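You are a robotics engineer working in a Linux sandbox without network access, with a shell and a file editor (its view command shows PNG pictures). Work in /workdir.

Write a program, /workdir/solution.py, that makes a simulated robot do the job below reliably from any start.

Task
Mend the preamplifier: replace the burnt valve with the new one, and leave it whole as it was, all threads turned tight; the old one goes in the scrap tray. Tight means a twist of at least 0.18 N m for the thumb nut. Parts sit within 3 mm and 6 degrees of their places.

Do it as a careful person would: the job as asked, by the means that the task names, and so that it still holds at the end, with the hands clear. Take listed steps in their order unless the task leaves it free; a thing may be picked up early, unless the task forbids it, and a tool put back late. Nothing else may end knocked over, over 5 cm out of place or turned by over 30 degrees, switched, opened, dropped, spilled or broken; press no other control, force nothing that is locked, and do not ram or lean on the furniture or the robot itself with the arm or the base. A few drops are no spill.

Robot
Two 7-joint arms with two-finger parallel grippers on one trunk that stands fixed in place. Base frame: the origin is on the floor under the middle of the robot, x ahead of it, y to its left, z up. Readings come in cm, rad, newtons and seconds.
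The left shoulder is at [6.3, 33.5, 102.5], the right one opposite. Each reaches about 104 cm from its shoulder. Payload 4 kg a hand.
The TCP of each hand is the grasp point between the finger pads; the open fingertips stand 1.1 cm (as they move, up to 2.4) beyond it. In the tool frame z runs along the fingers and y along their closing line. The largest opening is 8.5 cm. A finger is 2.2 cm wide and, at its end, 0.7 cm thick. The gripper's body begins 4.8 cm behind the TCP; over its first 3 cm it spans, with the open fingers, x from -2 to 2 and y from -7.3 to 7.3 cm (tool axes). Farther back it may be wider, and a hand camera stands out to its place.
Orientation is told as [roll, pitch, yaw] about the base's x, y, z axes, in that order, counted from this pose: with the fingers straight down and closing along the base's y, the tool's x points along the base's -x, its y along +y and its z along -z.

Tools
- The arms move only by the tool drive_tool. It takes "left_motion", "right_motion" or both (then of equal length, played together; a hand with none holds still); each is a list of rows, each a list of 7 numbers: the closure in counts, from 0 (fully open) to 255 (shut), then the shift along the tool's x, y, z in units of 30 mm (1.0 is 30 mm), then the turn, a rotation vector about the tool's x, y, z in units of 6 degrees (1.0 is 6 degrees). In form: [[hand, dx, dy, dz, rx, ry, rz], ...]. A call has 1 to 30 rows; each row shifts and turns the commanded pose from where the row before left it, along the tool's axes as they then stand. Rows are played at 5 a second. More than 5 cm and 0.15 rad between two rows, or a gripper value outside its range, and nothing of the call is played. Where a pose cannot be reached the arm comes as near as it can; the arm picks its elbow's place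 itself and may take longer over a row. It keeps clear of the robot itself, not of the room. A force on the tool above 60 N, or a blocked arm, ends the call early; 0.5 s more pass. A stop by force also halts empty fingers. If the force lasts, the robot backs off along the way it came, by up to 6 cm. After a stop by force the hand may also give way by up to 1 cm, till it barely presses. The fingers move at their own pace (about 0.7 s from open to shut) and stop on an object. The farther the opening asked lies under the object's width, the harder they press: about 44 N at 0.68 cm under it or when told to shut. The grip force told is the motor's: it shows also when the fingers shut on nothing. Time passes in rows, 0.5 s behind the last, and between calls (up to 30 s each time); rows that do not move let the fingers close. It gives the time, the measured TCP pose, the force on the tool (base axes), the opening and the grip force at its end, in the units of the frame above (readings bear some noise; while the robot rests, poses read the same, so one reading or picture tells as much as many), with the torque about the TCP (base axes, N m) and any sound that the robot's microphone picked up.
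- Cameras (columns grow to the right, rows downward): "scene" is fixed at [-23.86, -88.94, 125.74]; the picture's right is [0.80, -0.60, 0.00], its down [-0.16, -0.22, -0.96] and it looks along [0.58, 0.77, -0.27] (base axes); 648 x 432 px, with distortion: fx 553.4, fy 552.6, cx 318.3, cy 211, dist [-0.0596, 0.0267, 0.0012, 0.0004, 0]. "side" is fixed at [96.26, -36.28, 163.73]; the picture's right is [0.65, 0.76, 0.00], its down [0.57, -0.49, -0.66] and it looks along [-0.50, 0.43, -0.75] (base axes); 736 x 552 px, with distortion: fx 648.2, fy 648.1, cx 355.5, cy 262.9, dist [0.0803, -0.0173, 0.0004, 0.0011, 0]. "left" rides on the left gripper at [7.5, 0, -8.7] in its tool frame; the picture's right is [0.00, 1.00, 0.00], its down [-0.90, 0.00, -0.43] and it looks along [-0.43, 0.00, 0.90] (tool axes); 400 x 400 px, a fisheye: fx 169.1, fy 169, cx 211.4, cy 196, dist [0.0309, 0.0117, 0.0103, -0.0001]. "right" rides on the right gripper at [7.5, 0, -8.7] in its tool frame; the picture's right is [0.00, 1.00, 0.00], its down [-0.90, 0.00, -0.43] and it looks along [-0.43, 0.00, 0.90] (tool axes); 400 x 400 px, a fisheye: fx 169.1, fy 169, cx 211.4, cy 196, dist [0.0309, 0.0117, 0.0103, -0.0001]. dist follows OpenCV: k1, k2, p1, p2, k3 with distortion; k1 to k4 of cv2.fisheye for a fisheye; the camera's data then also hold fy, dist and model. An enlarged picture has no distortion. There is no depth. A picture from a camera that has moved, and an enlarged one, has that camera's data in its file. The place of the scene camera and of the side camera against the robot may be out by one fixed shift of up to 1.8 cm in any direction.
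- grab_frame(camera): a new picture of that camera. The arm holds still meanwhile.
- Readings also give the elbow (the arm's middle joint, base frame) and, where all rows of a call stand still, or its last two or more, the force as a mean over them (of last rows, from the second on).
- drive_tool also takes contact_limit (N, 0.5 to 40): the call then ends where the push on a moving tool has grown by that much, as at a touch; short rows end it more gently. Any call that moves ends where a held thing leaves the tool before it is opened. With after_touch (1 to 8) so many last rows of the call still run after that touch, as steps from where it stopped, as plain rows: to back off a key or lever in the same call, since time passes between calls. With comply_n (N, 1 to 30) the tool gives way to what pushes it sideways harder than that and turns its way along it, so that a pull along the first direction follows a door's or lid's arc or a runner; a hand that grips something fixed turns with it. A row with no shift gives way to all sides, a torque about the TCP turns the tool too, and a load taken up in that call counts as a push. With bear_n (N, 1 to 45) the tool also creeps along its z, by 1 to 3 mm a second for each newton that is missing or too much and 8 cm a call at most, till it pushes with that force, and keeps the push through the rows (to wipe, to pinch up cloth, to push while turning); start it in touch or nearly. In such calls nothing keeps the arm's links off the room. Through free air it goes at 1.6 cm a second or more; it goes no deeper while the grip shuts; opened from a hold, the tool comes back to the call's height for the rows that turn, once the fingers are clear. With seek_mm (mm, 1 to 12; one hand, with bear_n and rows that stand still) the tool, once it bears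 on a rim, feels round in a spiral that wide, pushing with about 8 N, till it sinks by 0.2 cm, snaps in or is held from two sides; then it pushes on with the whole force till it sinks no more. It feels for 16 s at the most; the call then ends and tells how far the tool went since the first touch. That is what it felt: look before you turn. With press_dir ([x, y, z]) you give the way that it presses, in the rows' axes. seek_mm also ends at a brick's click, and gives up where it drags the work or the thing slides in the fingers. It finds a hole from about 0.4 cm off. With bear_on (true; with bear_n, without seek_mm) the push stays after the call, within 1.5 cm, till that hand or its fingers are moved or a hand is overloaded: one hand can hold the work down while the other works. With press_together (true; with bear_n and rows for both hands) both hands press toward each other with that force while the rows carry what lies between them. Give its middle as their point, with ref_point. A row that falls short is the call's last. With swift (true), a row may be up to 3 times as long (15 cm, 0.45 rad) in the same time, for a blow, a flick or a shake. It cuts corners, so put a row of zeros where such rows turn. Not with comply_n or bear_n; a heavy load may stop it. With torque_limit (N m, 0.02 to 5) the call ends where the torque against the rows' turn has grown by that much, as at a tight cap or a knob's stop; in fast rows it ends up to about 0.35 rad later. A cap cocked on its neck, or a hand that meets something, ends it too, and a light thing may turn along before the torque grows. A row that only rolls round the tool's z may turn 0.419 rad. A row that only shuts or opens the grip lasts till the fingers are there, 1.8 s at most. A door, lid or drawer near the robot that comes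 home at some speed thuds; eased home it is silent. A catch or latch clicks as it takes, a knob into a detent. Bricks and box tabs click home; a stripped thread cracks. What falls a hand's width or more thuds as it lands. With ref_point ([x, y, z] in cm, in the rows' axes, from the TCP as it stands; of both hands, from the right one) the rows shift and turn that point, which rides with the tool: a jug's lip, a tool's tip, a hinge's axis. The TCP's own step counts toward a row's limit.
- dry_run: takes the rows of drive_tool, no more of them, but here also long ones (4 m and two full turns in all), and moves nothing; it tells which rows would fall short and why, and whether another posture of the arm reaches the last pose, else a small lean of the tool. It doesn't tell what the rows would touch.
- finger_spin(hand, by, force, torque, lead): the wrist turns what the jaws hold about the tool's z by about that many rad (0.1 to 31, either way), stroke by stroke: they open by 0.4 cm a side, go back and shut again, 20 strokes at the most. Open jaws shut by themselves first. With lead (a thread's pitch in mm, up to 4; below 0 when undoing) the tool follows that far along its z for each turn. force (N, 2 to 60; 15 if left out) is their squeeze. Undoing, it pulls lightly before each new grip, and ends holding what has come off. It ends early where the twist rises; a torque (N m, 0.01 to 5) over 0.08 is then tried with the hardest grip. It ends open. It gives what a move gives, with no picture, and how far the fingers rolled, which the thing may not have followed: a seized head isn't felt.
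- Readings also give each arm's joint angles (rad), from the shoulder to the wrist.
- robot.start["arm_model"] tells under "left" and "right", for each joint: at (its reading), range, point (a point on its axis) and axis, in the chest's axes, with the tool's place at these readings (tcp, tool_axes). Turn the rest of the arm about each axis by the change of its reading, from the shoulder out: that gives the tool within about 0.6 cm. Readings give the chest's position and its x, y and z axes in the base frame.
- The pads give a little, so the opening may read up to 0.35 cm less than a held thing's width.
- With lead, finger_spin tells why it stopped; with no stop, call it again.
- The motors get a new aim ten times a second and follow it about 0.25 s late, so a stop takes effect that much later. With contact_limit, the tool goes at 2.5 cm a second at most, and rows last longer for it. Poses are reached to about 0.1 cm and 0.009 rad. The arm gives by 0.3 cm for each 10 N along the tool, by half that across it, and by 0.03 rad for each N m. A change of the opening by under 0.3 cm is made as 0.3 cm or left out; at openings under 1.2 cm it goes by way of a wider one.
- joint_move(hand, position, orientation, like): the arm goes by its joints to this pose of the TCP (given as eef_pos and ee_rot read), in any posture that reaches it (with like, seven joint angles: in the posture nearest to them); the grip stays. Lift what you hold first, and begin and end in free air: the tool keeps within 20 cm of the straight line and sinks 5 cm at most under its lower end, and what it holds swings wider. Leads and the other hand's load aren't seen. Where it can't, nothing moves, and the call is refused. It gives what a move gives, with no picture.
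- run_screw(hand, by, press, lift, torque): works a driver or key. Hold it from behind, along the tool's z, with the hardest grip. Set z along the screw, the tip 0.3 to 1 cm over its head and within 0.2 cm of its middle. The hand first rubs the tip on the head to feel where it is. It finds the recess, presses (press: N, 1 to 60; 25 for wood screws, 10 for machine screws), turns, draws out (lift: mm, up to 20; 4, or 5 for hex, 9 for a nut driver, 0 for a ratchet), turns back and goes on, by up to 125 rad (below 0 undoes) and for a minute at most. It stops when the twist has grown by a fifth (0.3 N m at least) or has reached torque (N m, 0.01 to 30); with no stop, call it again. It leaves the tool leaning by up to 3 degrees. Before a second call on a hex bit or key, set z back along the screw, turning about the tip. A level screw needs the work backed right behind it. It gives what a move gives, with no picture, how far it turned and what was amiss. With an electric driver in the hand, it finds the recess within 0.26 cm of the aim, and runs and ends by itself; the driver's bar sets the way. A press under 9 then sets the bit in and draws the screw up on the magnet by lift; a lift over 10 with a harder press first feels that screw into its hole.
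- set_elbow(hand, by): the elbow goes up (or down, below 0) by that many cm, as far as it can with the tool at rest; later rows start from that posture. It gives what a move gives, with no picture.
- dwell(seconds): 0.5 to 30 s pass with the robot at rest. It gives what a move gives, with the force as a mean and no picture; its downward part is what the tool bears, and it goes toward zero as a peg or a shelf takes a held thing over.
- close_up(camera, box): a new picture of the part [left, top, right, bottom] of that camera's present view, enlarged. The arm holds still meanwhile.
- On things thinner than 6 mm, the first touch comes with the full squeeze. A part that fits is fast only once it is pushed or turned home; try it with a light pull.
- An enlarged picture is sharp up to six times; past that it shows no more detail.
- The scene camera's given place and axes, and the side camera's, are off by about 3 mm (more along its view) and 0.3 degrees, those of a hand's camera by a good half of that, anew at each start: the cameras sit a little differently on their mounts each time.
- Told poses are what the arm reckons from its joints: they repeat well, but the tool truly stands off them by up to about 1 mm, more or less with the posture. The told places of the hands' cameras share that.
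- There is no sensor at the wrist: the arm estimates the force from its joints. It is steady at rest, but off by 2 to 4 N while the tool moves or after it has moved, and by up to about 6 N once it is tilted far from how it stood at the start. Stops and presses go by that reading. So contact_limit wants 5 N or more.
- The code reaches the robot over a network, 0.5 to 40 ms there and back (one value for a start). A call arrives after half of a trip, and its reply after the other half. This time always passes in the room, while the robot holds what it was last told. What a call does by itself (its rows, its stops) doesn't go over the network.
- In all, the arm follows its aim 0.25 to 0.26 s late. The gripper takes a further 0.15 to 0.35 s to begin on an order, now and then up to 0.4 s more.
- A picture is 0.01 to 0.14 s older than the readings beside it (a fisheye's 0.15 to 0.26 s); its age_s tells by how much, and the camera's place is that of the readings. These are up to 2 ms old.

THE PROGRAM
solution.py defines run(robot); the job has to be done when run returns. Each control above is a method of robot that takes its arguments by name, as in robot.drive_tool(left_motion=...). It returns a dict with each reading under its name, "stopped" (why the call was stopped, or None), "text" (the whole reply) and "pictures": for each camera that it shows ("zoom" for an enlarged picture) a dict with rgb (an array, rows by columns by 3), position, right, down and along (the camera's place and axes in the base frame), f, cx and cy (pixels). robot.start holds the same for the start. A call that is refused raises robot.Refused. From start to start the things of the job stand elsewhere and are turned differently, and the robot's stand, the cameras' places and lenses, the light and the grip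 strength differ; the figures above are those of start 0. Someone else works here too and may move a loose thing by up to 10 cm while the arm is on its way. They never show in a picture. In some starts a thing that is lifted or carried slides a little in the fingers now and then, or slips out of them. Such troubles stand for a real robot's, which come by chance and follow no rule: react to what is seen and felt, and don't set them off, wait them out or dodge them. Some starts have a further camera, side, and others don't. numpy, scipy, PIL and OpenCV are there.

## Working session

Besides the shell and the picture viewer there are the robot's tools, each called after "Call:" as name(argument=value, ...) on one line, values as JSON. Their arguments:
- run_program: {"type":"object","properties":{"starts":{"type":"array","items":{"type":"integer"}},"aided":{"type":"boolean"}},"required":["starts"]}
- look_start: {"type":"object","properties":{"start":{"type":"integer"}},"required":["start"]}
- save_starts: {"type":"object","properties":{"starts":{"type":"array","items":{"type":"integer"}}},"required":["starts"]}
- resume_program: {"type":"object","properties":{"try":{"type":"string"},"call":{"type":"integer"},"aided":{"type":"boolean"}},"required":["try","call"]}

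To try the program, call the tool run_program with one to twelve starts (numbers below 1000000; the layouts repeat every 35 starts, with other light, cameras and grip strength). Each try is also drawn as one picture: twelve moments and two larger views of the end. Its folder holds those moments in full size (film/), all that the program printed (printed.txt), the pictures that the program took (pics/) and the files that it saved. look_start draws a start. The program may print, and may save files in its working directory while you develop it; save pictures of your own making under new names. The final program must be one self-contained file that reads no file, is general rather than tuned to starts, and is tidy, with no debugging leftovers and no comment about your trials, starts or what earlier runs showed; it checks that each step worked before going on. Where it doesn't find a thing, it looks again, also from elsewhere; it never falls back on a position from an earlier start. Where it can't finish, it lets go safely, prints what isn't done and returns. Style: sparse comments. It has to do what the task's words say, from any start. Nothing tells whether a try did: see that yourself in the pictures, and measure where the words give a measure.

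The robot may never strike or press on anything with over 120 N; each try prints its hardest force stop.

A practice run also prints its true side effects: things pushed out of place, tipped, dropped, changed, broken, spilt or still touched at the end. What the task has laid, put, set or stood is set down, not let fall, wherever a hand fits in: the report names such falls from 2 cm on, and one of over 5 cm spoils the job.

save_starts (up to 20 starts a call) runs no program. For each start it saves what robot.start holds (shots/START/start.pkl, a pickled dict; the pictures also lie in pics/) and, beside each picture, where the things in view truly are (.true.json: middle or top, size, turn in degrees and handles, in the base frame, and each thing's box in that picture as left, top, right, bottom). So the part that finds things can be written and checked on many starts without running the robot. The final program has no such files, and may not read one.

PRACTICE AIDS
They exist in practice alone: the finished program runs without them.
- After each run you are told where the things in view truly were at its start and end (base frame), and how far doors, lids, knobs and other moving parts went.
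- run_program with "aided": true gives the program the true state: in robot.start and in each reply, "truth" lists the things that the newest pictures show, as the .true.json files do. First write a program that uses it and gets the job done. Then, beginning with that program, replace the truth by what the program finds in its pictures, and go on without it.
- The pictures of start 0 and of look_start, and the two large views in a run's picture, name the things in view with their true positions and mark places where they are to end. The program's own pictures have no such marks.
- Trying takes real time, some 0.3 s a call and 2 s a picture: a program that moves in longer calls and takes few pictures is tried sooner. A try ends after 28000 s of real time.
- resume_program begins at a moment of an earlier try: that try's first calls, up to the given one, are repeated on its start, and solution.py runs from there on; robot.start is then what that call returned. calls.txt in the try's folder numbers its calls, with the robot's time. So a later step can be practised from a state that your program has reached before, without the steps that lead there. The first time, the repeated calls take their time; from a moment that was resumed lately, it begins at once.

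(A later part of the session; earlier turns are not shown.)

```bash
cd /workdir && cat src/10_base.py src/20_view.py src/30_shapes.py
```

```text
"""Replace the preamplifier's burnt valve. Lengths are in cm, angles in rad, poses are 4x4 matrices."""
import functools
import itertools

import cv2
import numpy as np
from scipy.ndimage import maximum_filter
from scipy.optimize import least_squares
from scipy.spatial.transform import Rotation

# The amplifier's frame lies on the mat midway between the studs: x to the right, y away from the robot.
# A part's frame lies at the middle of its top.
STUD_X, SOCKET_X, BOARD_Y = 8.2, (-4.5, 0.0, 4.5), 1.9
DECK_TOP, SOCKET_TOP, VALVE_TOP, BAR_TOP, CAGE_TOP, STUD_TOP, NUT_TOP = 4.0, 5.3, 12.0, 12.5, 12.95, 14.4, 14.55
PITCH, THREAD, TIGHT = 0.1, 0.6, 0.5
UPPER_ARM, FOREARM, HAND_LENGTH, FULL_OPENING = 42.1, 31.45, 30.95, 8.53

CAMERA_AXES = ('right', 'down', 'along')
HEADINGS = np.radians(np.arange(0, 360, 30))
LEANS = (0, 0.1, -0.1, 0.2, -0.2, 0.3, -0.3, 0.4)
UP = np.array([0.0, 0.0, 1.0])
DOWN = np.diag([-1.0, 1.0, -1.0])


class Trouble(Exception):
    """A step did not work."""


def turn(vector):
    return cv2.Rodrigues(np.asarray(vector, float))[0]


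def turn_of(R):
    return Rotation.from_matrix(R).as_rotvec()


def pose(p=(0, 0, 0), R=None):
    T = np.eye(4)
    T[:3, 3] = p
    if R is not None:
        T[:3, :3] = R
    return T


def shift(x=0.0, y=0.0, z=0.0):
    return pose((x, y, z))


def yawed(angle):
    return pose(R=turn(UP * angle))


def pitched(angle):
    return pose(R=turn((0, angle, 0)))


def rolled(angle):
    return pose(R=turn((angle, 0, 0)))


def yaw_of(T):
    return np.arctan2(T[1, 0] - T[0, 1], T[0, 0] + T[1, 1])


def apply(T, points):
    return np.asarray(points, float) @ T[:3, :3].T + T[:3, 3]


def gap(A, B):
    """Distance and angle between two poses."""
    return np.linalg.norm(A[:3, 3] - B[:3, 3]), np.linalg.norm(turn_of(A[:3, :3].T @ B[:3, :3]))


def lifted(T, height):
    return shift(z=height) @ T


def at_height(T, other):
    return lifted(T, (other - T)[2, 3])


def level(T):
    return pose(T[:3, 3]) @ yawed(yaw_of(T))


def hand(heading, lean=0.0):
    """A downward tool with its camera toward `heading` and its wrist leaning the other way."""
    return yawed(heading) @ pose(R=np.diag([1.0, -1.0, -1.0])) @ pitched(lean)


def block(xs, ys, zs):
    return np.array(list(itertools.product(xs, ys, zs)), float)


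inv = np.linalg.inv


class View:
    """A picture with its camera; `error` is the camera's shift and turn on its mount."""

    def __init__(self, picture, error=np.zeros(6), cover=()):
        self.picture, self.rgb, self.cover = picture, picture['rgb'], list(cover)
        axes = np.array([picture[k] for k in CAMERA_AXES], float)
        self.eye = picture['position'] + error[:3] @ axes
        self.axes = turn(error[3:]) @ axes
        self.tensors, self.clear = {}, None

    def project(self, points):
        pic = self.picture
        d = (points - self.eye) @ self.axes.T
        side = np.hypot(d[..., 0], d[..., 1]) + 1e-9
        if pic.get('model') == 'fisheye':
            angle = np.arctan2(side, d[..., 2])
            radius = angle * np.polyval([*pic['dist'][::-1], 1], np.minimum(angle, 1.4) ** 2)
        else:
            radius = side / np.maximum(d[..., 2], 1e-3)
            if 'dist' in pic:
                radius = radius * np.polyval([*pic['dist'][1::-1], 1], np.minimum(radius, 1.5) ** 2)
        return d[..., :2] * (radius / side)[..., None] * (pic['f'], pic.get('fy', pic['f'])) + (pic['cx'], pic['cy'])

    @staticmethod
    def sample(image, pixels):
        return cv2.remap(image, pixels.astype(np.float32), None, cv2.INTER_LINEAR)

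    def mask(self):
        """1 where the picture shows the room, 0 where the hand is in the way."""
        if self.clear is None:
            self.clear = np.ones(self.rgb.shape[:2], np.float32)
            for corners in self.cover:
                hull = cv2.convexHull(np.clip(self.project(corners), -2e4, 2e4).astype(np.int32))
                cv2.fillConvexPoly(self.clear, hull, 0)
        return self.clear

    def colours(self, points):
        """Colours at an (n, m, 3) array of points, and whether these are in sight."""
        pixels = self.project(points)
        return self.sample(self.rgb.astype(np.float32), pixels), self.sample(self.mask(), pixels) > 0.9

    def edge_strength(self, pixels, along, blur):
        """Contrast of edges that run in the given directions at the given pixels."""
        if blur not in self.tensors:
            r, g, b = np.log(cv2.GaussianBlur(self.rgb.astype(np.float32), (0, 0), blur) + 20).transpose(2, 0, 1)
            channels = np.dstack([(r + g + b) / 3, 0.8 * (r - b), 0.8 * (r - g)])
            gx, gy = (cv2.Scharr(channels, -1, *d, scale=2.5 * blur / 32) for d in ((1, 0), (0, 1)))
            tensor = np.dstack([(gx * gx).sum(2), (gx * gy).sum(2), (gy * gy).sum(2)])
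            self.tensors[blur] = tensor * self.mask()[..., None]
        xx, xy, yy = self.sample(self.tensors[blur], pixels).transpose(2, 0, 1)
        tx, ty = (along / (np.linalg.norm(along, axis=-1, keepdims=True) + 1e-9)).transpose(2, 0, 1)
        lengthwise = np.maximum(xx * tx * tx + 2 * xy * tx * ty + yy * ty * ty, 0)
        return np.maximum(np.sqrt(np.maximum(xx + yy - lengthwise, 0)) - np.sqrt(lengthwise), 0)


def blueness(rgb):
    r, g, b = np.moveaxis(rgb, -1, 0)
    return np.clip((np.minimum(g, b) - r) / (g + 15) / 0.08, 0, 1) * (b < 1.7 * g)


def redness(rgb):
    r, g, b = np.moveaxis(rgb, -1, 0)
    return np.clip(((r - np.maximum(g, b)) / (r + 15) - 0.5) / 0.12, 0, 1) * (g < 1.3 * b + 5)


def streaks(rgb):
    """How much more orange than their surroundings narrow stripes are."""
    r, g, b = np.log(cv2.GaussianBlur(rgb.astype(np.float32), (0, 0), 1) + 8).transpose(2, 0, 1)
    orange = np.clip(np.minimum(r - g, g - b), 0.2, 0.7)
    stripes = cv2.morphologyEx(orange, cv2.MORPH_TOPHAT, cv2.getStructuringElement(cv2.MORPH_ELLIPSE, (41, 41)))
    return cv2.GaussianBlur(np.minimum(stripes, 0.25), (0, 0), 2.5)


def spottiness(rgb, radius):
    """How much a warm-coloured spot differs from its surroundings on nearly all sides."""
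    r, g, b = np.log(cv2.GaussianBlur(rgb, (0, 0), radius / 4) + 20).transpose(2, 0, 1)
    colour = np.dstack([(r + g + b) / 6, r - b, r - g])
    ways = np.round(radius * np.column_stack([np.cos(HEADINGS), np.sin(HEADINGS)])).astype(int)
    contrasts = [np.linalg.norm(colour - np.roll(colour, way, (0, 1)), axis=2) for way in ways]
    return np.sort(contrasts, axis=0)[1] * (r > b)


def plane(frame, xs, ys, z=0.0):
    return apply(frame, np.stack([*np.meshgrid(xs, ys), np.full((len(ys), len(xs)), z)], -1))



# An outline is an array of edge points, each with the edge's direction, as seen from `eye` in the thing's frame.
def ring(radius, z=0.0, x=0.0, y=0.0, facing=None):
    angles = np.linspace(0, 2 * np.pi, int(14 + 22 * radius), endpoint=False)
    out = np.column_stack([np.cos(angles), np.sin(angles), 0 * angles])
    edges = np.stack([(x, y, z) + radius * out, np.cross(UP, out)], 1)
    return edges if facing is None else edges[((facing - edges[:, 0]) * out).sum(1) > 0]


def line(a, b, spacing=0.5):
    a, b = np.array(a, float), np.array(b, float)
    length = np.linalg.norm(b - a)
    points = np.linspace(a, b, int(length / spacing) + 3)[1:-1]
    return np.stack([points, np.broadcast_to((b - a) / length, points.shape)], 1)


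def rectangle(width, depth, z=0.0, y=0.0, spacing=0.5, corner=0.0):
    w, d, c = width / 2, depth / 2, corner
    return np.vstack([line((c - w, y + s * d, z), (w - c, y + s * d, z), spacing) for s in (-1, 1)]
                     + [line((s * w, y + c - d, z), (s * w, y + d - c, z), spacing / 2) for s in (-1, 1)])


def flanks(eye, radius, low, high):
    """The two sides of an upright cylinder."""
    distance = np.hypot(*eye[:2])
    if distance < 1.5 * radius:
        return np.zeros((0, 2, 3))
    angles = np.arctan2(eye[1], eye[0]) + np.array([-1, 1]) * np.arccos(radius / distance)
    feet = radius * np.column_stack([np.cos(angles), np.sin(angles)])
    return np.vstack([line((*foot, low), (*foot, high), 0.2) for foot in feet])


def dome(eye, radius, z):
    """The skyline of the upper half of a ball."""
    sight = eye - z * UP
    distance = np.linalg.norm(sight)
    R = Rotation.align_vectors([sight], [UP])[0].as_matrix()
    edges = ring(radius * np.sqrt(1 - (radius / distance) ** 2), radius ** 2 / distance) @ R.T
    edges[:, 0] += z * UP
    return edges[edges[:, 0, 2] > z]


def cylinder(eye, radius, low, high):
    rims = [ring(radius, z, facing=None if whole else eye) for z, whole in ((high, eye[2] > high), (low, eye[2] < low))]
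    return np.vstack([*rims, flanks(eye, radius, low, high)])


def nut_outline(eye):
    if eye[2] > np.hypot(*eye[:2]):
        return np.vstack([ring(1.285, -0.03), ring(0.35, -0.04), ring(1.3, -1.1, facing=eye)[::2]])
    collar = behind(lambda eye: cylinder(eye, 0.68, -1.6, -1.1), [((-1.2, -1.2, -1.1), (1.2, 1.2, 0))])(eye)
    holes = [ring(0.35, z) for z, in_sight in ((0, eye[2] > 3), (-1.6, eye[2] < -4)) if in_sight]
    return np.vstack([cylinder(eye, 1.285, -1.08, -0.03), collar, *holes])


def cage_outline(eye):
    return np.vstack([rectangle(21, 5.6), ring(0.4, x=-STUD_X), ring(0.4, x=STUD_X)])


def bar_outline(eye):
    middle, half = -0.4 * UP, np.array([9.5, 1.7, 0.4])
    sight, edges = eye - middle, []
    for (a, b, c), (s, t) in itertools.product(((0, 1, 2), (1, 2, 0), (2, 0, 1)), itertools.product((-1, 1), repeat=2)):
        if (s * sight[a] > half[a]) != (t * sight[b] > half[b]):
            ends = np.zeros((2, 3))
            ends[:, a], ends[:, b], ends[:, c] = s, t, (-1, 1)
            edges.append(line(*middle + half * ends, 0.5 if c == 0 else 0.25))
    if abs(sight[2]) > 0.3 * abs(sight[1]):
        edges += [ring(1.08, 0.4 * np.sign(sight[2]) - 0.4, x)[::2] for x in SOCKET_X]
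    return np.vstack(edges)


def valve_outline(eye):
    return np.vstack([dome(eye, 1.41, -1.2), flanks(eye, 1.39, -5.1, -1.2)[::2],
                      ring(1.55, -5.12, facing=eye), ring(1.55, -6.47, facing=eye), flanks(eye, 1.55, -6.47, -5.12)])


def burnt_outline(eye):
    return np.vstack([valve_outline(eye), ring(1.4, -1.96, facing=eye)])


def socket_outline(eye):
    return np.vstack([ring(radius) for radius in (1.68, 1.04, 0.68, 0.46)])


def stud_outline(eye):
    return np.vstack([ring(0.2), ring(0.3, -0.1, facing=-eye), flanks(eye, 0.3, -1.3, -0.1)])


def tray_outline(eye):
    return np.vstack([rectangle(11.5, 8.5, corner=0.7), rectangle(10.9, 7.9, corner=0.7)])


def chassis_outline(eye):
    return np.vstack([rectangle(23.9, 14.9, DECK_TOP, 2.47, 0.8, 0.3)] + [ring(1.18, 9.0, x, 6.9)[::2] for x in (3.0, 7.5)])


def moved(outline, T):
    """The outline of a thing that stands at T."""
    def placed(eye):
        edges = outline(apply(inv(T), eye)) @ T[:3, :3].T
        edges[:, 0] += T[:3, 3]
        return edges
    return placed


def joined(*outlines):
    return lambda eye: np.vstack([outline(eye) for outline in outlines])


def behind(outline, boxes):
    """What is left of an outline behind boxes, each given by its lowest and highest corner."""
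    def visible(eye):
        edges = outline(eye)
        for corners in boxes:
            crossings = (np.array(corners)[:, None] - eye) / (edges[:, 0] - eye + 1e-9)
            enter, leave = crossings.min(0).max(1), crossings.max(0).min(1)
            edges = edges[enter > np.minimum(leave, 0.97)]
        return edges
    return visible
```

```bash
cd /workdir && cat src/35_fit.py src/40_arm.py src/45_board.py dev/hook.py
```

```text
def nudged(T, x):
    return T @ pose(x[:3], turn(x[3:]))


def trace(view, outline, T):
    """Pixels of an outline, its normals there, and how they move along these as the pose changes."""
    points, tangents = outline(apply(inv(T), view.eye)).transpose(1, 0, 2)
    steps = [tangents, *np.eye(3), *(np.cross(axis, points) for axis in np.eye(3))]
    pixels = view.project(apply(T, points))
    motion = (view.project(apply(T, np.array([points + 1e-3 * step for step in steps]))) - pixels) / 1e-3
    normals = motion[0, :, ::-1] * (1, -1) / (np.linalg.norm(motion[0], axis=1, keepdims=True) + 1e-9)
    return pixels, normals, (motion[1:] * normals).sum(2).T


def nearest_edges(view, outline, T, reach):
    """For each outline point: whether it is in sight, the offset and strength of the best edge across it, and its motion."""
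    pixels, normals, motion = trace(view, outline, T)
    offsets = np.linspace(-reach, reach, 25)
    along = np.repeat(normals[:, None, ::-1] * (1, -1), len(offsets), 1)
    strength = view.edge_strength(pixels[:, None] + offsets[:, None] * normals[:, None], along, 1 + reach // 8)
    before, here, after = strength[:, :-2], strength[:, 1:-1], strength[:, 2:]
    merit = np.log1p(here / 0.03) * (here > before) * (here >= after) * np.exp(-(offsets[1:-1] / reach) ** 2)
    at = np.arange(len(pixels)), merit.argmax(1)
    between = (after - before)[at] / (2 * (2 * here - before - after)[at] + 1e-9)
    miss = offsets[at[1] + 1] + np.clip(between, -1, 1) * reach / 12
    return view.sample(view.mask(), pixels[None])[0] > 0.9, miss, here[at] * (merit[at] > 0), motion


def refine(views, outline, T, slack, reach, x):
    """Pull an outline onto the pictures' edges; `slack` is how well T is known, in its own axes.

    Gives the pose and the share of the outline that lies on edges."""
    prior = np.diag(1 / np.maximum(slack, 1e-6) ** 2)
    for reach in (reach, 0.7 * reach, 4.0, 3.0, 3.0, 3.0):
        seen, *edges = map(np.concatenate, zip(*(nearest_edges(view, outline, nudged(T, x), reach) for view in views)))
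        if seen.mean() < 0.25:
            return T, 0.0
        miss, strength, motion = (values[seen] for values in edges)
        firm, step = np.clip(strength / 0.05 - 0.2, 0, 1), np.zeros(6)
        variance = 1 + 0.03 ** 2 * (motion[:, :2] ** 2).sum(1).mean()
        for _ in range(4):
            weight = firm * 20 / seen.sum() / variance / (1 + ((miss - motion @ step) / (0.3 * reach)) ** 2)
            step = np.linalg.solve(motion.T * weight @ motion + prior, motion.T * weight @ miss - prior @ x)
        x = x + step
    return nudged(T, x), np.sum(firm / (1 + ((miss - motion @ step) / 2) ** 4)) / max(seen.sum(), 0.6 * len(seen))


def search(view, outline, T, span, count):
    """The best matches on a grid of poses within `span` of T, and the grid's step in pixels."""
    extent = np.multiply(span, np.sqrt((trace(view, outline, T)[2] ** 2).mean(0)))
    step = 3.0
    while np.prod(2 * np.round(extent / step) + 1) > 40000:
        step *= 1.15
    sizes = 2 * np.round(extent / step).astype(int) + 1
    ticks = [np.linspace(-s, s, n) if n > 1 else [0.0] for s, n in zip(span, sizes)]
    shifts, turns = (np.array(list(itertools.product(*part))) for part in (ticks[:3], ticks[3:]))
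    scores = np.zeros((len(shifts), len(turns)))
    for k, vector in enumerate(turns):
        edges = moved(outline, pose(R=turn(vector)))(apply(inv(T), view.eye))
        points, tangents = edges[np.linspace(0, len(edges) - 1, 70).astype(int)].transpose(1, 0, 2)
        for part in np.array_split(np.arange(len(shifts)), len(shifts) // 5000 + 1):
            pixels, ahead = (view.project(apply(T, p + shifts[part, None])) for p in (points, points + 0.01 * tangents))
            strength = view.edge_strength(pixels, ahead - pixels, round(0.5 * step, 1))
            scores[part, k] = np.log1p(np.minimum(strength, 0.4) / 0.03).mean(1)
    peaks = scores * (scores == maximum_filter(scores.reshape(sizes), 3).reshape(scores.shape))
    best = zip(*np.unravel_index(np.argsort(-peaks, axis=None)[:count], peaks.shape))
    return [np.r_[shifts[i], turns[k]] for i, k in best if peaks[i, k] > 0], step


def matches(view, outline, T, span, slack=None, count=4):
    """Fitted poses within `span` of T with their shares, the best first."""
    slack = np.array(span if slack is None else slack, float)
    starts, step = search(view, outline, T, span, count)
    fits = [refine([view], outline, T, slack, max(5.0, 1.5 * step), x) for x in [np.zeros(6), *starts]]

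    def merit(fit):
        change = inv(T) @ fit[0]
        surprise = np.sum((np.r_[change[:3, 3], turn_of(change[:3, :3])] / np.maximum(slack, 1e-3)) ** 2)
        return fit[1] - min(0.02 * surprise, 0.15)

    return sorted(fits, key=merit, reverse=True)


def orange_lines(views, points, length, count=6):
    """Poses of lines, along x, that run through an array of points and lie on orange stripes in the pictures."""
    maps = [streaks(view.rgb) * view.mask() for view in views]

    def votes(places):
        return sum(view.sample(image, view.project(places)) for view, image in zip(views, maps))

    def line_votes(lines):
        heading, slope = lines[:, 3:].T
        ways = np.column_stack([np.cos(heading) * np.cos(slope), np.sin(heading) * np.cos(slope), -np.sin(slope)])
        return votes(lines[:, None, :3] + np.linspace(-length / 2, length / 2, 19)[:, None] * ways[:, None]).sum(1)

    random, odds = np.random.default_rng(0), votes(points).ravel().astype(float) ** 6 + 1e-12
    middles = random.choice(points.reshape(-1, 3), 30000, p=odds / odds.sum())
    lines = np.column_stack([middles, random.uniform(0, np.pi, len(middles)), random.normal(0, 0.4, len(middles))])
    lines = lines[np.argsort(-line_votes(lines))]
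    for _ in range(count):
        best = lines[0]
        for spread in (1, 0.5, 0.25):
            near = best + spread * random.normal(0, (0.7, 0.7, 0.7, 0.06, 0.06), (1000, 5))
            best = near[line_votes(near).argmax()]
        T = pose(best[:3]) @ yawed(best[3]) @ pitched(best[4])
        yield T
        lines = lines[1:][(abs(apply(inv(T), lines[1:, :3])) > (5, 2.5, 4)).any(1)]
        if not len(lines):
            return


def finger_length(width):
    return np.sqrt(5.7 ** 2 - (width / 2 - 0.63) ** 2) - 3.33


def hand_blocks(width):
    """Corners of the pads, the links and the palm in the tool's frame."""
    inner, tip = width / 2, finger_length(width)
    pad = block((-1.15, 1.15), (inner, inner + 0.8), (tip - 3.8, tip))
    link = np.vstack([block((-1.4, 1.4), (inner + 0.6, inner + 1.6), [tip - 2.0]),
                      block((-2.0, 2.0), (min(inner, 1.3), inner + 3.3), [-4.8])])[[0, 4, 1, 5, 2, 6, 3, 7]]
    return [pad, link, pad * (1, -1, 1), link * (1, -1, 1), block((-3.8, 2.0), (-6, 6), (-8, -5.3))]


@functools.cache
def hand_points(width):
    """Points all over the hand, with its camera, its rear box and the wrist."""
    blocks = hand_blocks(width)[:4] + [block((-6.2, 9.3), (-2, 2), (-12, -7.2)), block((4, 8.5), (-4.7, 4.7), (-17, -13.5)),
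                                       block((-1.8, 1.8), (-6.4, 6.4), (-8, -5.3))]
    blocks += [block((-r, r), (-r, r), (z - 4, z)) for r, z in ((4.2, -8), (4.8, -14), (5.4, -20), (6, -26))]
    mixes = [np.column_stack([1 - t, t]) for t in (np.linspace(0, 1, n) for n in (9, 4, 3))]
    return np.vstack([np.einsum('ia,jb,kc,abcd->ijkd', *mixes, b.reshape(2, 2, 2, 3)).reshape(-1, 3) for b in blocks])


class Arm:
    def __init__(self, robot, readings, side):
        self.robot, self.readings, self.side = robot, readings, side
        chest = pose(readings['chest position'], np.transpose(readings['chest axes']))
        model = readings['arm_model'][side]
        self.shoulder = apply(chest, model['point'][1])
        self.signs = np.resize([-np.sign(model['axis'][0][2]), 1], 7)
        self.closure, self.load, self.error, self.calibrated, self.still = 0, None, np.zeros(6), False, True
        self.lens = readings['pictures'][side]
        self.mount = inv(self.pose) @ pose(self.lens['position'], np.transpose([self.lens[k] for k in CAMERA_AXES]))

    def read(self, name):
        return np.array(self.readings[f'{self.side}_{name}'])

    @property
    def pose(self):
        return pose(self.read('eef_pos'), Rotation.from_euler('xyz', self.read('ee_rot')).as_matrix() @ DOWN)

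    @property
    def width(self):
        return float(self.read('gripper_width'))

    @property
    def lost_load(self):
        return self.load is not None and self.width < 0.3

    def call(self, control, **arguments):
        if 'camera' in arguments and not self.still:
            self.call('dwell', seconds=0.5)
        self.still = control == 'dwell' or 'camera' in arguments
        try:
            reply = getattr(self.robot, control)(**arguments)
        except self.robot.Refused as refusal:
            raise Trouble(f'{control} was refused: {refusal}') from None
        self.readings.update(reply)
        return reply

    def posture(self, T):
        """The wrist's distance from the shoulder and the joint angles, with the elbow up and all roll in the last joint."""
        way = apply(T, (0, 0, -HAND_LENGTH)) - self.shoulder
        reach, azimuth = np.linalg.norm(way), np.arctan2(way[1], way[0])
        cosine = (UPPER_ARM ** 2 + reach ** 2 - FOREARM ** 2) / (2 * UPPER_ARM * reach)
        slant = np.arccos(way[2] / reach) - np.arccos(np.clip(cosine, -1, 1))
        droop = np.pi / 2 - np.arctan2(way[2] - UPPER_ARM * np.cos(slant), np.hypot(*way[:2]) - UPPER_ARM * np.sin(slant))
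        droop %= 2 * np.pi
        wrist = pitched(-droop) @ yawed(-azimuth) @ T
        roll = yaw_of(wrist @ yawed(np.pi))
        return reach, self.signs * (-azimuth, slant, 0, droop - slant, 0, np.arccos(np.clip(wrist[2, 2], -1, 1)), roll)

    def strain(self, T):
        reach, q = self.posture(T)
        if reach > 73.0 or abs(q[6]) > 2.7 or q[5] > 1.95 or q[3] > 2.45:
            return np.inf
        return 0.15 * max(reach - 68, 0) ** 2 + max(abs(q[6]) - 1.6, 0) + 10 * max(0.3 - q[1], 0)

    def within_reach(self, T, reach=69.0):
        way = apply(T, (0, 0, -HAND_LENGTH)) - self.shoulder
        excess = 1 - np.sqrt(max(reach ** 2 - way[2] ** 2, 0)) / np.hypot(*way[:2])
        return shift(*(-max(excess, 0) * way[:2])) @ T

    def outward(self, point):
        way = point - self.shoulder
        return np.arctan2(way[1], way[0])

    def rows(self, T, step):
        """Rows of a straight move that rolls the last joint the way it can go."""
        here = self.pose
        D = here[:3, :3].T @ T[:3, :3]
        roll = yaw_of(D)
        if abs(roll) > 0.3:
            needed = self.signs[6] * (self.posture(T)[1][6] - self.read('joint angles')[4::2].sum())
            roll += 2 * np.pi * round((needed - roll) / (2 * np.pi))
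        swing, way = turn_of(D @ turn(-UP * roll)), (T - here)[:3, 3]
        n = int(max(1, np.ceil(np.linalg.norm(way) / step), np.ceil((abs(roll) + np.linalg.norm(swing)) / 0.14)))
        axes = [here[:3, :3] @ turn(swing * i / n) @ turn(UP * roll * i / n) for i in range(n + 1)]
        return [[*(way @ a / n / 3), *np.degrees(turn_of(a.T @ b)) / 6] for a, b in zip(axes, axes[1:])]

    def drive(self, rows, **options):
        rows = [[self.closure, *map(float, row)] for row in rows]
        for first in range(0, len(rows), 30):
            reply = self.call('drive_tool', **{f'{self.side}_motion': rows[first:first + 30]}, **options)
            if self.lost_load:
                raise Trouble(f'the {self.load.name} left the fingers')
            if reply['stopped']:
                break
        return reply

    def at(self, T, distance=0.4, angle=0.04):
        return all(np.less(gap(self.pose, T), (distance, angle)))

    def go(self, T, step=None):
        for _ in range(2):
            if not self.at(T, 0.03, 0.003):
                stopped = self.drive(self.rows(T, step or (2.0 if self.load else 3.5)))['stopped']
                if stopped:
                    raise Trouble(stopped)
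            if self.at(T):
                return
        raise Trouble(f'the {self.side} hand falls short')

    def settle(self, T):
        """Work the play out of the last millimetre."""
        for _ in range(3):
            if self.at(T, 0.05, 0.006):
                break
            self.drive([0.6 * np.array(row) for row in self.rows(T, 1.0)])

    def feel(self, T, step=0.2, limit=6.0):
        """Move toward T; tells whether a touch ended the move."""
        return bool(self.drive(self.rows(T, step), contact_limit=limit)['stopped'])

    def ease(self, T):
        """Go to T where something might be in the way."""
        for _ in range(3):
            before = self.pose
            if not self.feel(T, 0.5, 8.0) or self.at(T, 0.15):
                return self.go(T)
            if self.at(before):
                break
        raise Trouble(f'something is in the way of the {self.side} hand')

    def press(self, force, **options):
        return self.drive([[0] * 6] * 10, bear_n=force, press_dir=(-UP @ self.pose[:3, :3]).tolist(), **options)

    def swing(self, T):
        """Go to T by the joints, into the plain posture."""
        self.call('joint_move', hand=self.side, position=T[:3, 3].tolist(), like=self.posture(T)[1].tolist(),
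                  orientation=Rotation.from_matrix(T[:3, :3] @ DOWN).as_euler('xyz').tolist())

    def jaws(self, width):
        self.closure = int(np.clip(255 * (1 - width / FULL_OPENING), 0, 255))
        self.drive([[0] * 6])

    def view(self, picture, of_load=False):
        blocks = hand_blocks(self.width)
        if self.load and not of_load:
            blocks.append(apply(self.load.in_hand, self.load.corners))
        return View(picture, self.error, [apply(self.pose, corners) for corners in blocks])

    def look(self, camera=None):
        picture = self.call('grab_frame', camera=camera or self.side)['pictures'][camera or self.side]
        return View(picture) if camera else self.view(picture)

    def close_up(self, outline, T, margin=1.0, of_load=False):
        """An enlarged picture of an outline at T, with a margin in cm."""
        camera = self.pose @ self.mount
        whole = View({**self.lens, 'position': camera[:3, 3], **dict(zip(CAMERA_AXES, camera[:3, :3].T))})
        points = apply(T, outline(apply(inv(T), whole.eye))[:, 0])
        pixels = whole.project(points[:, None] + apply(pose(R=T[:3, :3]), margin * block((-1, 1), (-1, 1), [0])))
        size = self.lens['rgb'].shape[0]
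        low, high = np.clip([pixels.min((0, 1)), pixels.max((0, 1))], 0, size)
        half = np.clip((high - low).max() / 2, size / 12, 0.38 * size)
        middle = np.clip((low + high) / 2, half, size - half)
        box = np.round([*(middle - half), *(middle + half)]).astype(int).tolist()
        return self.view(self.call('close_up', camera=self.side, box=box)['pictures']['zoom'], of_load)


def board_guesses(views):
    """Poses of the amplifier's frame at which the pictures show a blue mat with a gap in its middle."""
    xs, ys = np.arange(-20.0, 120), np.arange(-110.0, 110)
    grid = plane(np.eye(4), np.arange(-45.0, 46), np.arange(-45.0, 46))
    guesses = []
    for height in range(68, 88, 3):
        blue, red, seen = np.zeros((3, len(ys), len(xs)), np.float32)
        for view in views:
            rgb, visible = view.colours(plane(np.eye(4), xs, ys, height))
            visible &= rgb.max(-1) > 12
            blue, red, seen = blue + blueness(rgb) * visible, red + redness(rgb) * visible, seen + visible
        blue, red = blue / (seen + 0.3), red / (seen + 0.3)
        for yaw in np.radians(np.arange(-180, 180, 4)):
            u, v, _ = np.moveaxis(apply(inv(shift(y=BOARD_Y)) @ yawed(-yaw), grid), -1, 0)
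            inside = np.minimum(33 - abs(u), 9 - abs(v))
            mat = 1.0 * ((inside > 0) & (abs(u) > 13)) - 0.8 * ((inside < -1) & (inside > -5)) - 0.5 * (
                (abs(u) < 10) & (abs(v) < 6))
            tray = 1.0 * ((inside > 0) & (u > 18))
            score = sum(cv2.filter2D(image, -1, kernel, borderType=cv2.BORDER_CONSTANT)
                        for image, kernel in ((blue, mat), (red, tray)))
            score *= np.add.outer(ys * np.cos(yaw), -xs * np.sin(yaw)) > 0
            row, column = np.unravel_index(score.argmax(), score.shape)
            guesses.append((score.max(), shift(xs[column], ys[row], height) @ yawed(yaw)))
    return [T for _, T in sorted(guesses, key=lambda guess: -guess[0])[:3]]


# ---- development only ----
import pickle as _pk, os as _os, traceback as _tb, time as _time
_REPLAY = None
_LIMIT = 9e99
_FAULTS = {}
_log, _sheet, _G = [], [], {'truth': None, 'n': 0, 'job': None}
_print = print
def print(*a):
    line = ' '.join(map(str, a))
    with open('log.txt', 'a') as f: f.write(line + '\n')
    if line.startswith(('Trouble', 'Not done', 'Traceback', 'calls')): _print(line)
def _show(T): return '%s y%.2f t%.1f,%.1f' % (np.round(T[:3, 3], 2).tolist(), np.degrees(yaw_of(T)), *np.degrees(T[:2, 2]))
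def _pack(r):
    r = dict(r)
    if r.get('pictures'): r['pictures'] = {k: {**p, 'rgb': cv2.imencode('.png', p['rgb'])[1]} for k, p in r['pictures'].items()}
    return r
def _unpack(r):
    r = dict(r)
    if r.get('pictures'): r['pictures'] = {k: {**p, 'rgb': cv2.imdecode(p['rgb'], 1)} for k, p in r['pictures'].items()}
    return r
class _Rec:
    def __init__(s, robot):
        s.robot, s.Refused, s.old = robot, robot.Refused, []
        s.start = robot.start
        if _REPLAY:
            s.old = _pk.load(open(_REPLAY[0], 'rb'))[:_REPLAY[1] + 1]; s.start = _unpack(s.old[0][2])
        _log.append(('start', {}, _pack(s.start))); _G['truth'] = s.start.get('truth')
    def fault(s, name, k):
        """Open the fingers on the way, now and then, to practise the recovery."""
        job = _G['job']; arm = job and job.arm
        if not (_FAULTS and name == 'drive_tool' and arm and arm.load) or len(k) > 1: return
        key = [a for a in _FAULTS if a in arm.load.name]; rows = k[arm.side + '_motion']
        rng = _G.setdefault('rng', np.random.default_rng(int(1000 * abs(s.start['left_eef_pos'][0] + 7 * s.start['right_eef_pos'][1])) + _FAULTS.get('seed', 0)))
        if not key or len(rows) < 4 or _G.get(arm.load.name, 0) >= _FAULTS[key[0]][1] or rng.random() > _FAULTS[key[0]][0] * len(rows) / 20: return
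        _G[arm.load.name] = _G.get(arm.load.name, 0) + 1; i = int(rng.integers(1, len(rows)))
        wide = int(255 * (1 - arm.load.opening / FULL_OPENING))
        s.robot.drive_tool(**{arm.side + '_motion': rows[:i] + [[wide, *row[1:]] for row in rows[i:i + 3]]})
        r = s.robot.drive_tool(**{arm.side + '_motion': [[255] + [0] * 6] * 3})
        print('Trouble INJECTED', arm.load.name, 'at', np.round(apply(inv(job.amp), r[arm.side + '_eef_pos']), 1))
        return {**r, 'stopped': 'injected drop'}
    def __getattr__(s, name):
        def call(**k):
            n = _G['n'] = len(_log)
            if _time.time() > _LIMIT: raise SystemError('dev time limit')
            if n < len(s.old):
                if s.old[n][0] != name: print('!! replay differs', n, name, s.old[n][0])
                r = _unpack(s.old[n][2])
            else:
                r = s.fault(name, k) or getattr(s.robot, name)(**k)
            _log.append((name, k, _pack(r)))
            if r.get('truth'): _G['truth'] = r['truth']
            h = k.get('hand') or ('left' if 'left_motion' in k else 'right' if 'right_motion' in k else None)
            if h:
                o = {a: b for a, b in k.items() if a in ('contact_limit', 'bear_n', 'seek_mm', 'by')}
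                print('   #%d %s %s n%d %s p%s w%.2f F%s q%s' % (n, h[0], name[:5], len(k.get(h + '_motion', [])), o or '', r[h + '_eef_pos'], r[h + '_gripper_width'], r[h + '_force'], np.round(r[h + '_joint angles'], 1).tolist()),
                      *['%s=%s' % (a, r[a]) for a in ('stopped', 'heard', 'fingers rolled') if r.get(a)])
            return r
        return call
_matches = matches
def matches(v, outline, T, span, slack=None, count=4):
    m = _matches(v, outline, T, span, slack, count)
    import sys
    who = sys._getframe(1).f_code.co_name; F, share = m[0]
    if who == 'sightings':
        fr = sys._getframe(2)
        while fr.f_code.co_name.startswith('<'): fr = fr.f_back
        who = fr.f_code.co_name + ':' + fr.f_back.f_code.co_name
    job = _G['job']; P = F @ job.arm.load.in_hand if who == 'sight_load' else F
    near = ''
    ts = [t for t in (_G['truth'] or []) if 'foot_top_z' in t]
    if who in ('fit_amplifier', 'sight_target'):
        ts = [t for t in ts if t['name'] == 'preamplifier chassis']
        if ts:
            A = shift(*ts[0]['centre'][:2], ts[0]['foot_top_z'][0]) @ yawed(np.radians(ts[0]['yaw'])) @ shift(y=-1.9)
            near = 'inA ' + _show(inv(A) @ P)
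    elif ts:
        t = min(ts, key=lambda t: np.linalg.norm(np.r_[t['centre'][:2], t['foot_top_z'][1]] - P[:3, 3]))
        near = '%s err%s tilt%s' % (t['name'], np.round(P[:3, 3] - np.r_[t['centre'][:2], t['foot_top_z'][1]], 2).tolist(), t['tilt'])
    print('  fit #%d %s %s share %s moved %s | %s' % (_G['n'], who, _show(P), [round(float(s), 2) for _, s in m[:3]], _show(inv(T) @ F), near))
    im = v.rgb[..., ::-1].copy(); mk = v.mask(); im[mk < .5] = im[mk < .5] // 2 + np.uint8((60, 0, 60))
    for p in trace(v, outline, F)[0]:
        if np.abs(p).max() < 5000: cv2.circle(im, (int(p[0] * 16), int(p[1] * 16)), 12, (0, 255, 0), -1, cv2.LINE_AA, 4)
    cv2.putText(im, '%d %s %.2f' % (_G['n'], who, share), (3, 16), 0, .6, (0, 255, 255), 1)
    cv2.imwrite('fit_%04d%s.jpg' % (_G['n'], ('_%d' % len(_sheet)) * who.endswith('hunt')), im, [cv2.IMWRITE_JPEG_QUALITY, 92])
    _sheet.append(dict(n=_G['n'], who=who, error=job.arm.error if job.arm else None, cover=v.cover, T=T, F=F, P=P, share=share, span=span, slack=slack,
                       load=job.arm and job.arm.load and job.arm.load.name, in_hand=job.arm and job.arm.load and job.arm.load.in_hand, tool=job.arm and job.arm.pose))
    return m
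_init = Bench.__init__
def _i(self, robot): _G['job'] = self; _init(self, robot)
Bench.__init__ = _i
_cal = Bench.calibrate
def _c(self, arm): _cal(self, arm); print('  CAL', arm.side, np.round(arm.error[:3], 3), np.round(arm.error[3:], 4), _show(self.amp))
Bench.calibrate = _c
_loc = Bench.locate
def _l(self, arm, part, grip):
    b = part.pose; r = _loc(self, arm, part, grip)
    ts = [t for t in (_G['truth'] or []) if 'foot_top_z' in t]; e = ''
    if ts:
        t = min(ts, key=lambda t: np.linalg.norm(np.r_[t['centre'][:2], t['foot_top_z'][1]] - part.pose[:3, 3]))
        e = '%s err%s' % (t['name'], np.round(part.pose[:3, 3] - np.r_[t['centre'][:2], t['foot_top_z'][1]], 2).tolist())
    print('  LOC #%d' % _G['n'], part.name, r, _show(part.pose), 'by', np.round((part.pose - b)[:3, 3], 2).tolist(), e); return r
Bench.locate = _l
_bs = Bench.bar_sightings
def _b(self, bar, middle):
    n0 = len(_log); got = False
    for T in _bs(self, bar, middle):
        ts = [t for t in (_G['truth'] or []) if t['name'] == 'clamp bar']; got = True
        print('  BAR #%d' % _G['n'], _show(inv(self.amp) @ T @ shift(z=-0.4)), 'pitch %.0f' % np.degrees(np.arcsin(T[2, 0])), ts and (np.round(apply(inv(self.amp), ts[0]['centre']), 1).tolist(), ts[0]['tilt']))
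        yield T
    ts = [t for t in (_G['truth'] or []) if t['name'] == 'clamp bar']
    print('  BAR none', n0, ts and (np.round(apply(inv(self.amp), ts[0]['centre']), 1).tolist(), ts[0]['tilt']))
Bench.bar_sightings = _b
_look = Arm.look
def _lk(self, camera=None):
    v = _look(self, camera); _sheet.append(dict(n=_G['n'], who='look', error=self.error, cover=v.cover)); return v
Arm.look = _lk
_steps = Job.steps
def _s(self):
    for st in _steps(self):
        yield st
        if st[0] == 'take off the clamp bar':
            for _ in range(_FAULTS.get('loop', 0)):
                yield 'loop on', self.refit, self.bar
                yield 'loop off', self.put_aside, self.bar
Job.steps = _s
_run = run
def run(robot):
    t = _time.time(); rec = _Rec(robot)
    try: _run(rec)
    except Exception: print(_tb.format_exc())
    _pk.dump(_log, open('log.pkl', 'wb')); _pk.dump(_sheet, open('fits.pkl', 'wb'))
    print('calls', len(_log), 'real', round(_time.time() - t), 'began', _time.strftime('%H:%M:%S', _time.gmtime(t)))
```

View /workdir/start0/pics/000_side.png

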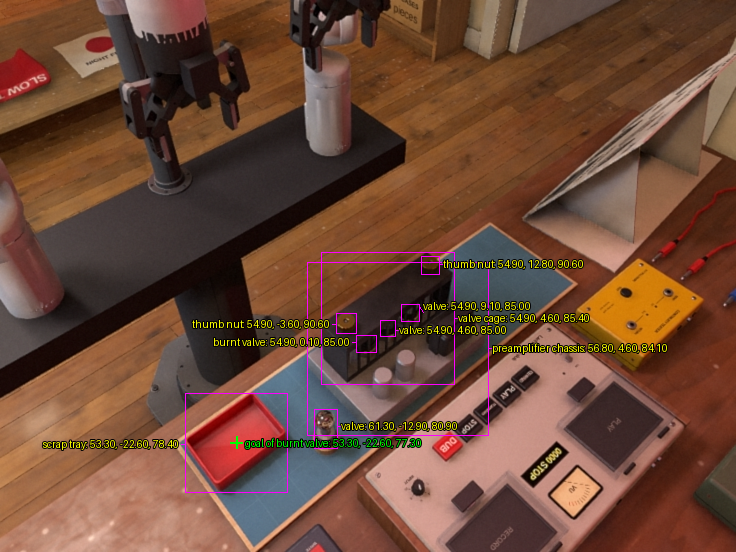

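```bash
cd /workdir && cat dev/ev.py dev/lg.py dev/exp0.py dev/exp1.py exp.sh dev/t6.py dev/t16.py dev/slips.py; ls runs | tail -30
```

```text
import sys,re,glob,os
# ev.py BATCH : events worth a look
for d in sorted(glob.glob('runs/%s*'%sys.argv[1])):
    f=d+'/log.txt' if os.path.exists(d+'/log.txt') else d+'/printed.txt'
    print('==',d); n=0; spins=[]
    for l in open(f):
        m=re.search(r'#(\d+)',l)
        if m: n=int(m[1])
        l=re.sub(r' t-?0\.0,-?0\.0| y-?0\.00| q\[.*?\]| tilt0','',l.strip()).replace(', ',',')
        if ' finge ' in l:
            spins.append(re.search(r'rolled=(\S+)',l)[1][:5]+('T' if 'twist' in l else 'H' if 'too hard' in l else 'O' if 'come off' in l else '?' if 'stopped' in l else '')); continue
        s=re.search(r'share \[([\d.]+)',l); show=False
        if s and float(s[1])<0.62 and 'sightings:' not in l: show=True
        if l.startswith('LOC') and 'False' in l: show=True
        if 'sight_load' in l:
            m=re.search(r'moved \[(.*?)\](?: y\S+)?(?: t(\S+),)?',l); v=[abs(float(x)) for x in m[1].split(',')]
            show|=max(v)>0.3 or abs(float(m[2] or 0))>3
        if re.search('Trouble|Not done|Error|seek|Traceback',l) or ('heard' in l and not re.search('heard=(pop|snap)$',l)) or ('stopped' in l and 'as much as was asked' not in l) or ('stopped' in l and "8.0}" in l): show=True
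        if show: print('  ',n,l[:190])
    print('   spins',' '.join(spins))
import sys,re
# lg.py run [from to] [all]
import os
f='runs/%s/log.txt'%sys.argv[1]
L=open(f if os.path.exists(f) else f.replace('log.txt','printed.txt')).read().split('\n'); lo,hi=(int(sys.argv[2]),int(sys.argv[3])) if len(sys.argv)>3 else (0,9999); n=0
for l in L:
    m=re.search(r'#(\d+)',l)
    if m: n=int(m[1])
    if not l.strip() or not lo<=n<=hi: continue
    if l.startswith('   #') and sys.argv[-1]!='all' and not re.search('stopped|heard|bear',l): continue
    l=re.sub(r' t-?0\.0,-?0\.0','',l); l=re.sub(r' y-?0\.00','',l); l=l.replace(', ',',').replace(' tilt0','').replace('contact_limit','cl').replace("'",'')
    if sys.argv[-1]!='all': l=re.sub(r' q\[.*?\]','',l)
    print(l.strip()[:230])

import pickle, re
def setup_job(robot, name, side):
    """A Job in the state of an earlier try, as far as its calibration goes."""
    class R: pass
    st = _unpack(pickle.load(open('/workdir/runs/%s/log.pkl' % name, 'rb'))[0][2])
    now = robot.start; rec = _Rec(robot); rec.start = st
    job = Job(rec); rd = job.arms[0].readings; rd.update({k: v for k, v in now.items() if k != 'pictures'})
    for l in open('/workdir/runs/%s/log.txt' % name):
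        if l.startswith('  CAL'):
            x = [float(v) for v in re.findall(r'-?\d+\.\d*(?:e-?\d+)?', l)]
            arm = job.arms[l.split()[1] == 'right']; arm.error, arm.calibrated = np.array(x[:6]), True
            job.place_amplifier(shift(*x[6:9]) @ yawed(np.radians(x[9])))
    job.board = job.amp
    job.new.pose, job.tray.pose = job.board @ shift(17.5, 6.4, 7.9), job.board @ shift(27.2, -1.6, 3.0)
    job.arm = job.arms[side == 'right']
    return job, job.arm, rd
def finish():
    _pk.dump(_log, open('log.pkl', 'wb')); _pk.dump(_sheet, open('fits.pkl', 'wb'))
def run(robot):
    try: experiment(robot)
    except Exception: print(_tb.format_exc())
    finish()
def experiment(robot):
    job, arm, rd = setup_job(robot, '030_start29', 'left')
    for p, xy in ((job.cage, (-24, -4.3)), (job.nuts[0], (-19.5, 1)), (job.nuts[1], (17, -4.5)), (job.bar, (-22, 7))):
        p.seated, p.pose = False, p.resting(apply(job.amp, (*xy, 0)), yaw_of(job.amp))
    job.new.pose = job.valves[2].pose
    job.missing = job.bar; job.recover()
    print('Trouble none: bar at', _show(inv(job.amp) @ job.bar.pose))
    print('Trouble none:', job.persist(job.refit, job.bar))
#!/bin/bash
cd /workdir; cat src/*.py dev/hook.py dev/exp0.py dev/exp1.py > solution.py; python -m py_compile solution.py
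# planner check over all layouts, with true places
exec(open('dev/lib.py').read())
sys.path.insert(0,'.'); from dev_list import things
class R: pass
for i in [int(a) for a in sys.argv[1:]] or range(35):
    r=R(); r.start=pickle.load(open(f'shots/{i}/start.pkl','rb')); ch=[t for k,t in things(i).items() if k[0]=='preamplifier chassis'][0]
    j=Job(r); A=shift(*ch['centre'][:2],76.9)@yawed(np.radians(ch['yaw']))@shift(y=-1.9)
    j.place_amplifier(A); j.board=A; j.new.pose, j.tray.pose = A @ shift(17.5, 6.4, 7.9), A @ shift(27.2, -1.6, 3.0)
    for a in j.arms: a.calibrated=np.hypot(*(A[:3,3]-a.shoulder)[:2])<84
    j.burnt=j.valves[2]; j.new.home=j.burnt.home; out='%d %s'%(i,''.join(a.side[0] for a in j.arms if a.calibrated)); t=time.time()
    for p,kind in [(j.nuts[0],'p'),(j.nuts[1],'p'),(j.cage,'p'),(j.bar,'p'),(j.burnt,'s'),(j.new,'h'),(j.bar,'h'),(j.cage,'h'),(j.nuts[0],'h'),(j.nuts[1],'h')]:
        pl={'p':j.parking,'h':j.homing,'s':lambda p:j.scrapping}[kind](p)
        try: arm,start,grip=j.plan(p,pl)
        except Trouble as e: out+=' | FAIL '+p.name; continue
        j.arm=arm; c,goal=j.best_place(arm,p,start,grip,pl); c0=j.cost(arm,p,start,grip,j.obstacles(p))
        t0,t1=inv(A)@start@grip,inv(A)@goal@grip; hd=lambda T:round(np.degrees(np.arctan2(T[1,0],T[0,0])))
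        out+=' |%s %d>%d'%(arm.side[0],hd(t0),hd(t1))+(' L%d'%np.degrees(np.arcsin(t1[2,0])) if abs(t1[2,0])>.01 else '')+(' @%d'%round(t1[0,3]) if kind=='p' and p.round else '')+(' c%.0f'%(c+c0) if c+c0>7 else '')
        p.pose=goal if kind!='s' else j.tray.pose @ shift(3.9, 0, -1.0) @ pitched(np.pi / 2)
    print(out,round(time.time()-t,1))
exec(open('dev/lib.py').read())
import re
class R: pass
def job_for(name):
    r=Run(name); rb=R(); st=dict(r.log[0][2]); st['pictures']={k:unpack(p) for k,p in st['pictures'].items()}; rb.start=st; j=Job(rb)
    for l in open('/workdir/runs/%s/log.txt' % name):
        if l.startswith('  CAL'):
            x = [float(v) for v in re.findall(r'-?\d+\.\d*(?:e-?\d+)?', l)]
            arm = j.arms[l.split()[1] == 'right']; arm.error, arm.calibrated = np.array(x[:6]), True
            j.place_amplifier(shift(*x[6:9]) @ yawed(np.radians(x[9])))
    j.board=j.amp; j.new.pose, j.tray.pose = j.board @ shift(17.5, 6.4, 7.9), j.board @ shift(27.2, -1.6, 3.0)
    return j
if __name__=='__main__':
  ims=[]
  for name,base in (('028_start9','021_start9'),('029_start13','021_start13')):
    j=job_for(base); r=Run(name); j.nuts[0].pose=j.board@shift(-19.5,1,1.6)
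    for n,(c,k,rep) in enumerate(r.log):
        j.arms[0].readings.update({a:b for a,b in rep.items() if a!='pictures'})
        if c=='grab_frame':
            arm=j.arms[k['camera']=='right']; v=arm.view(unpack(rep['pictures'][k['camera']]))
            pts=j.grounded(plane(j.board,np.arange(-40,40,.25),np.arange(13,-14,-.25)),j.obstacles(j.nuts[1]))
            rgb,vis=v.colours(pts+UP); b=(brassiness(rgb)*vis).astype(np.float32)
            sc=cv2.GaussianBlur(b,(0,0),3)-cv2.GaussianBlur(b,(0,0),7)
            im=np.hstack([rgb[...,::-1],np.dstack([b*255]*3),np.dstack([np.clip(sc*600,0,255)]*3)]).astype(np.uint8)
            cv2.putText(im,'%s %d'%(name,n),(3,12),0,.4,(0,255,255),1); ims.append(im)
  cv2.imwrite('v/m.png',cv2.resize(np.vstack(ims),None,fx=1.4,fy=1.4)); print(len(ims))
# slips.py BATCHGLOB : true motion of the load in the tool's frame
exec(open('dev/lib.py').read())
for d in sorted(sum([glob.glob('runs/'+g) for g in sys.argv[1:]],[])):
    r=Run(d[5:]); out=[]; held=None; total=0
    for n,(c,k,rep) in enumerate(r.log):
        h='left' if 'left_motion' in k else 'right' if 'right_motion' in k else None
        if not h: continue
        cl=k[h+'_motion'][-1][0]
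        if cl<255:
            if held: total+=rep['time_s']-held[2]
            held=None; continue
        T=pose(rep[h+'_eef_pos'],Rotation.from_euler('xyz',rep[h+'_ee_rot']).as_matrix()@DOWN)
        ts=[t for t in rep.get('truth') or [] if 'centre' in t and t['name'] in ('thumb nut','valve','burnt valve','clamp bar','valve cage')]
        if held is None:
            w=rep[h+'_gripper_width']; names=['thumb nut'] if w<2.65 else ['valve','burnt valve'] if w<3.1 else ['clamp bar'] if w<4 else ['valve cage']
            ts=[t for t in ts if t['name'] in names]
            if not ts: continue
            t=min(ts,key=lambda t:np.linalg.norm(t['centre'][:2]-T[:2,3])); held=[t['name'],apply(inv(T),t['centre']),rep['time_s'],t['tilt']]; continue
        ts=[t for t in ts if t['name']==held[0]]
        if not ts: continue
        t=min(ts,key=lambda t:np.linalg.norm(apply(inv(T),t['centre'])-held[1])); p=apply(inv(T),t['centre'])
        if np.linalg.norm(p-held[1])>0.33:
            out.append('%d %s +%.0fs %s%s'%(n,held[0].split()[-1],rep['time_s']-held[2],'DROP' if rep[h+'_gripper_width']<2.35 else np.round(p-held[1],1).tolist(),' t%d'%t['tilt'] if t['tilt']>2 else '')); held[1]=p
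    print(d[5:],'held %.0fs'%total,'; '.join(out).replace(', ',','))
028_start9
029_start13
030_start1
030_start15
030_start16
030_start17
030_start19
030_start22
030_start24
030_start27
030_start29
030_start31
030_start34
030_start4
031_start29
032_start29
033_start29
034_start29
035_start13
035_start17
035_start19
035_start20
035_start21
035_start23
035_start26
035_start28
035_start29
035_start30
035_start33
035_start9
```

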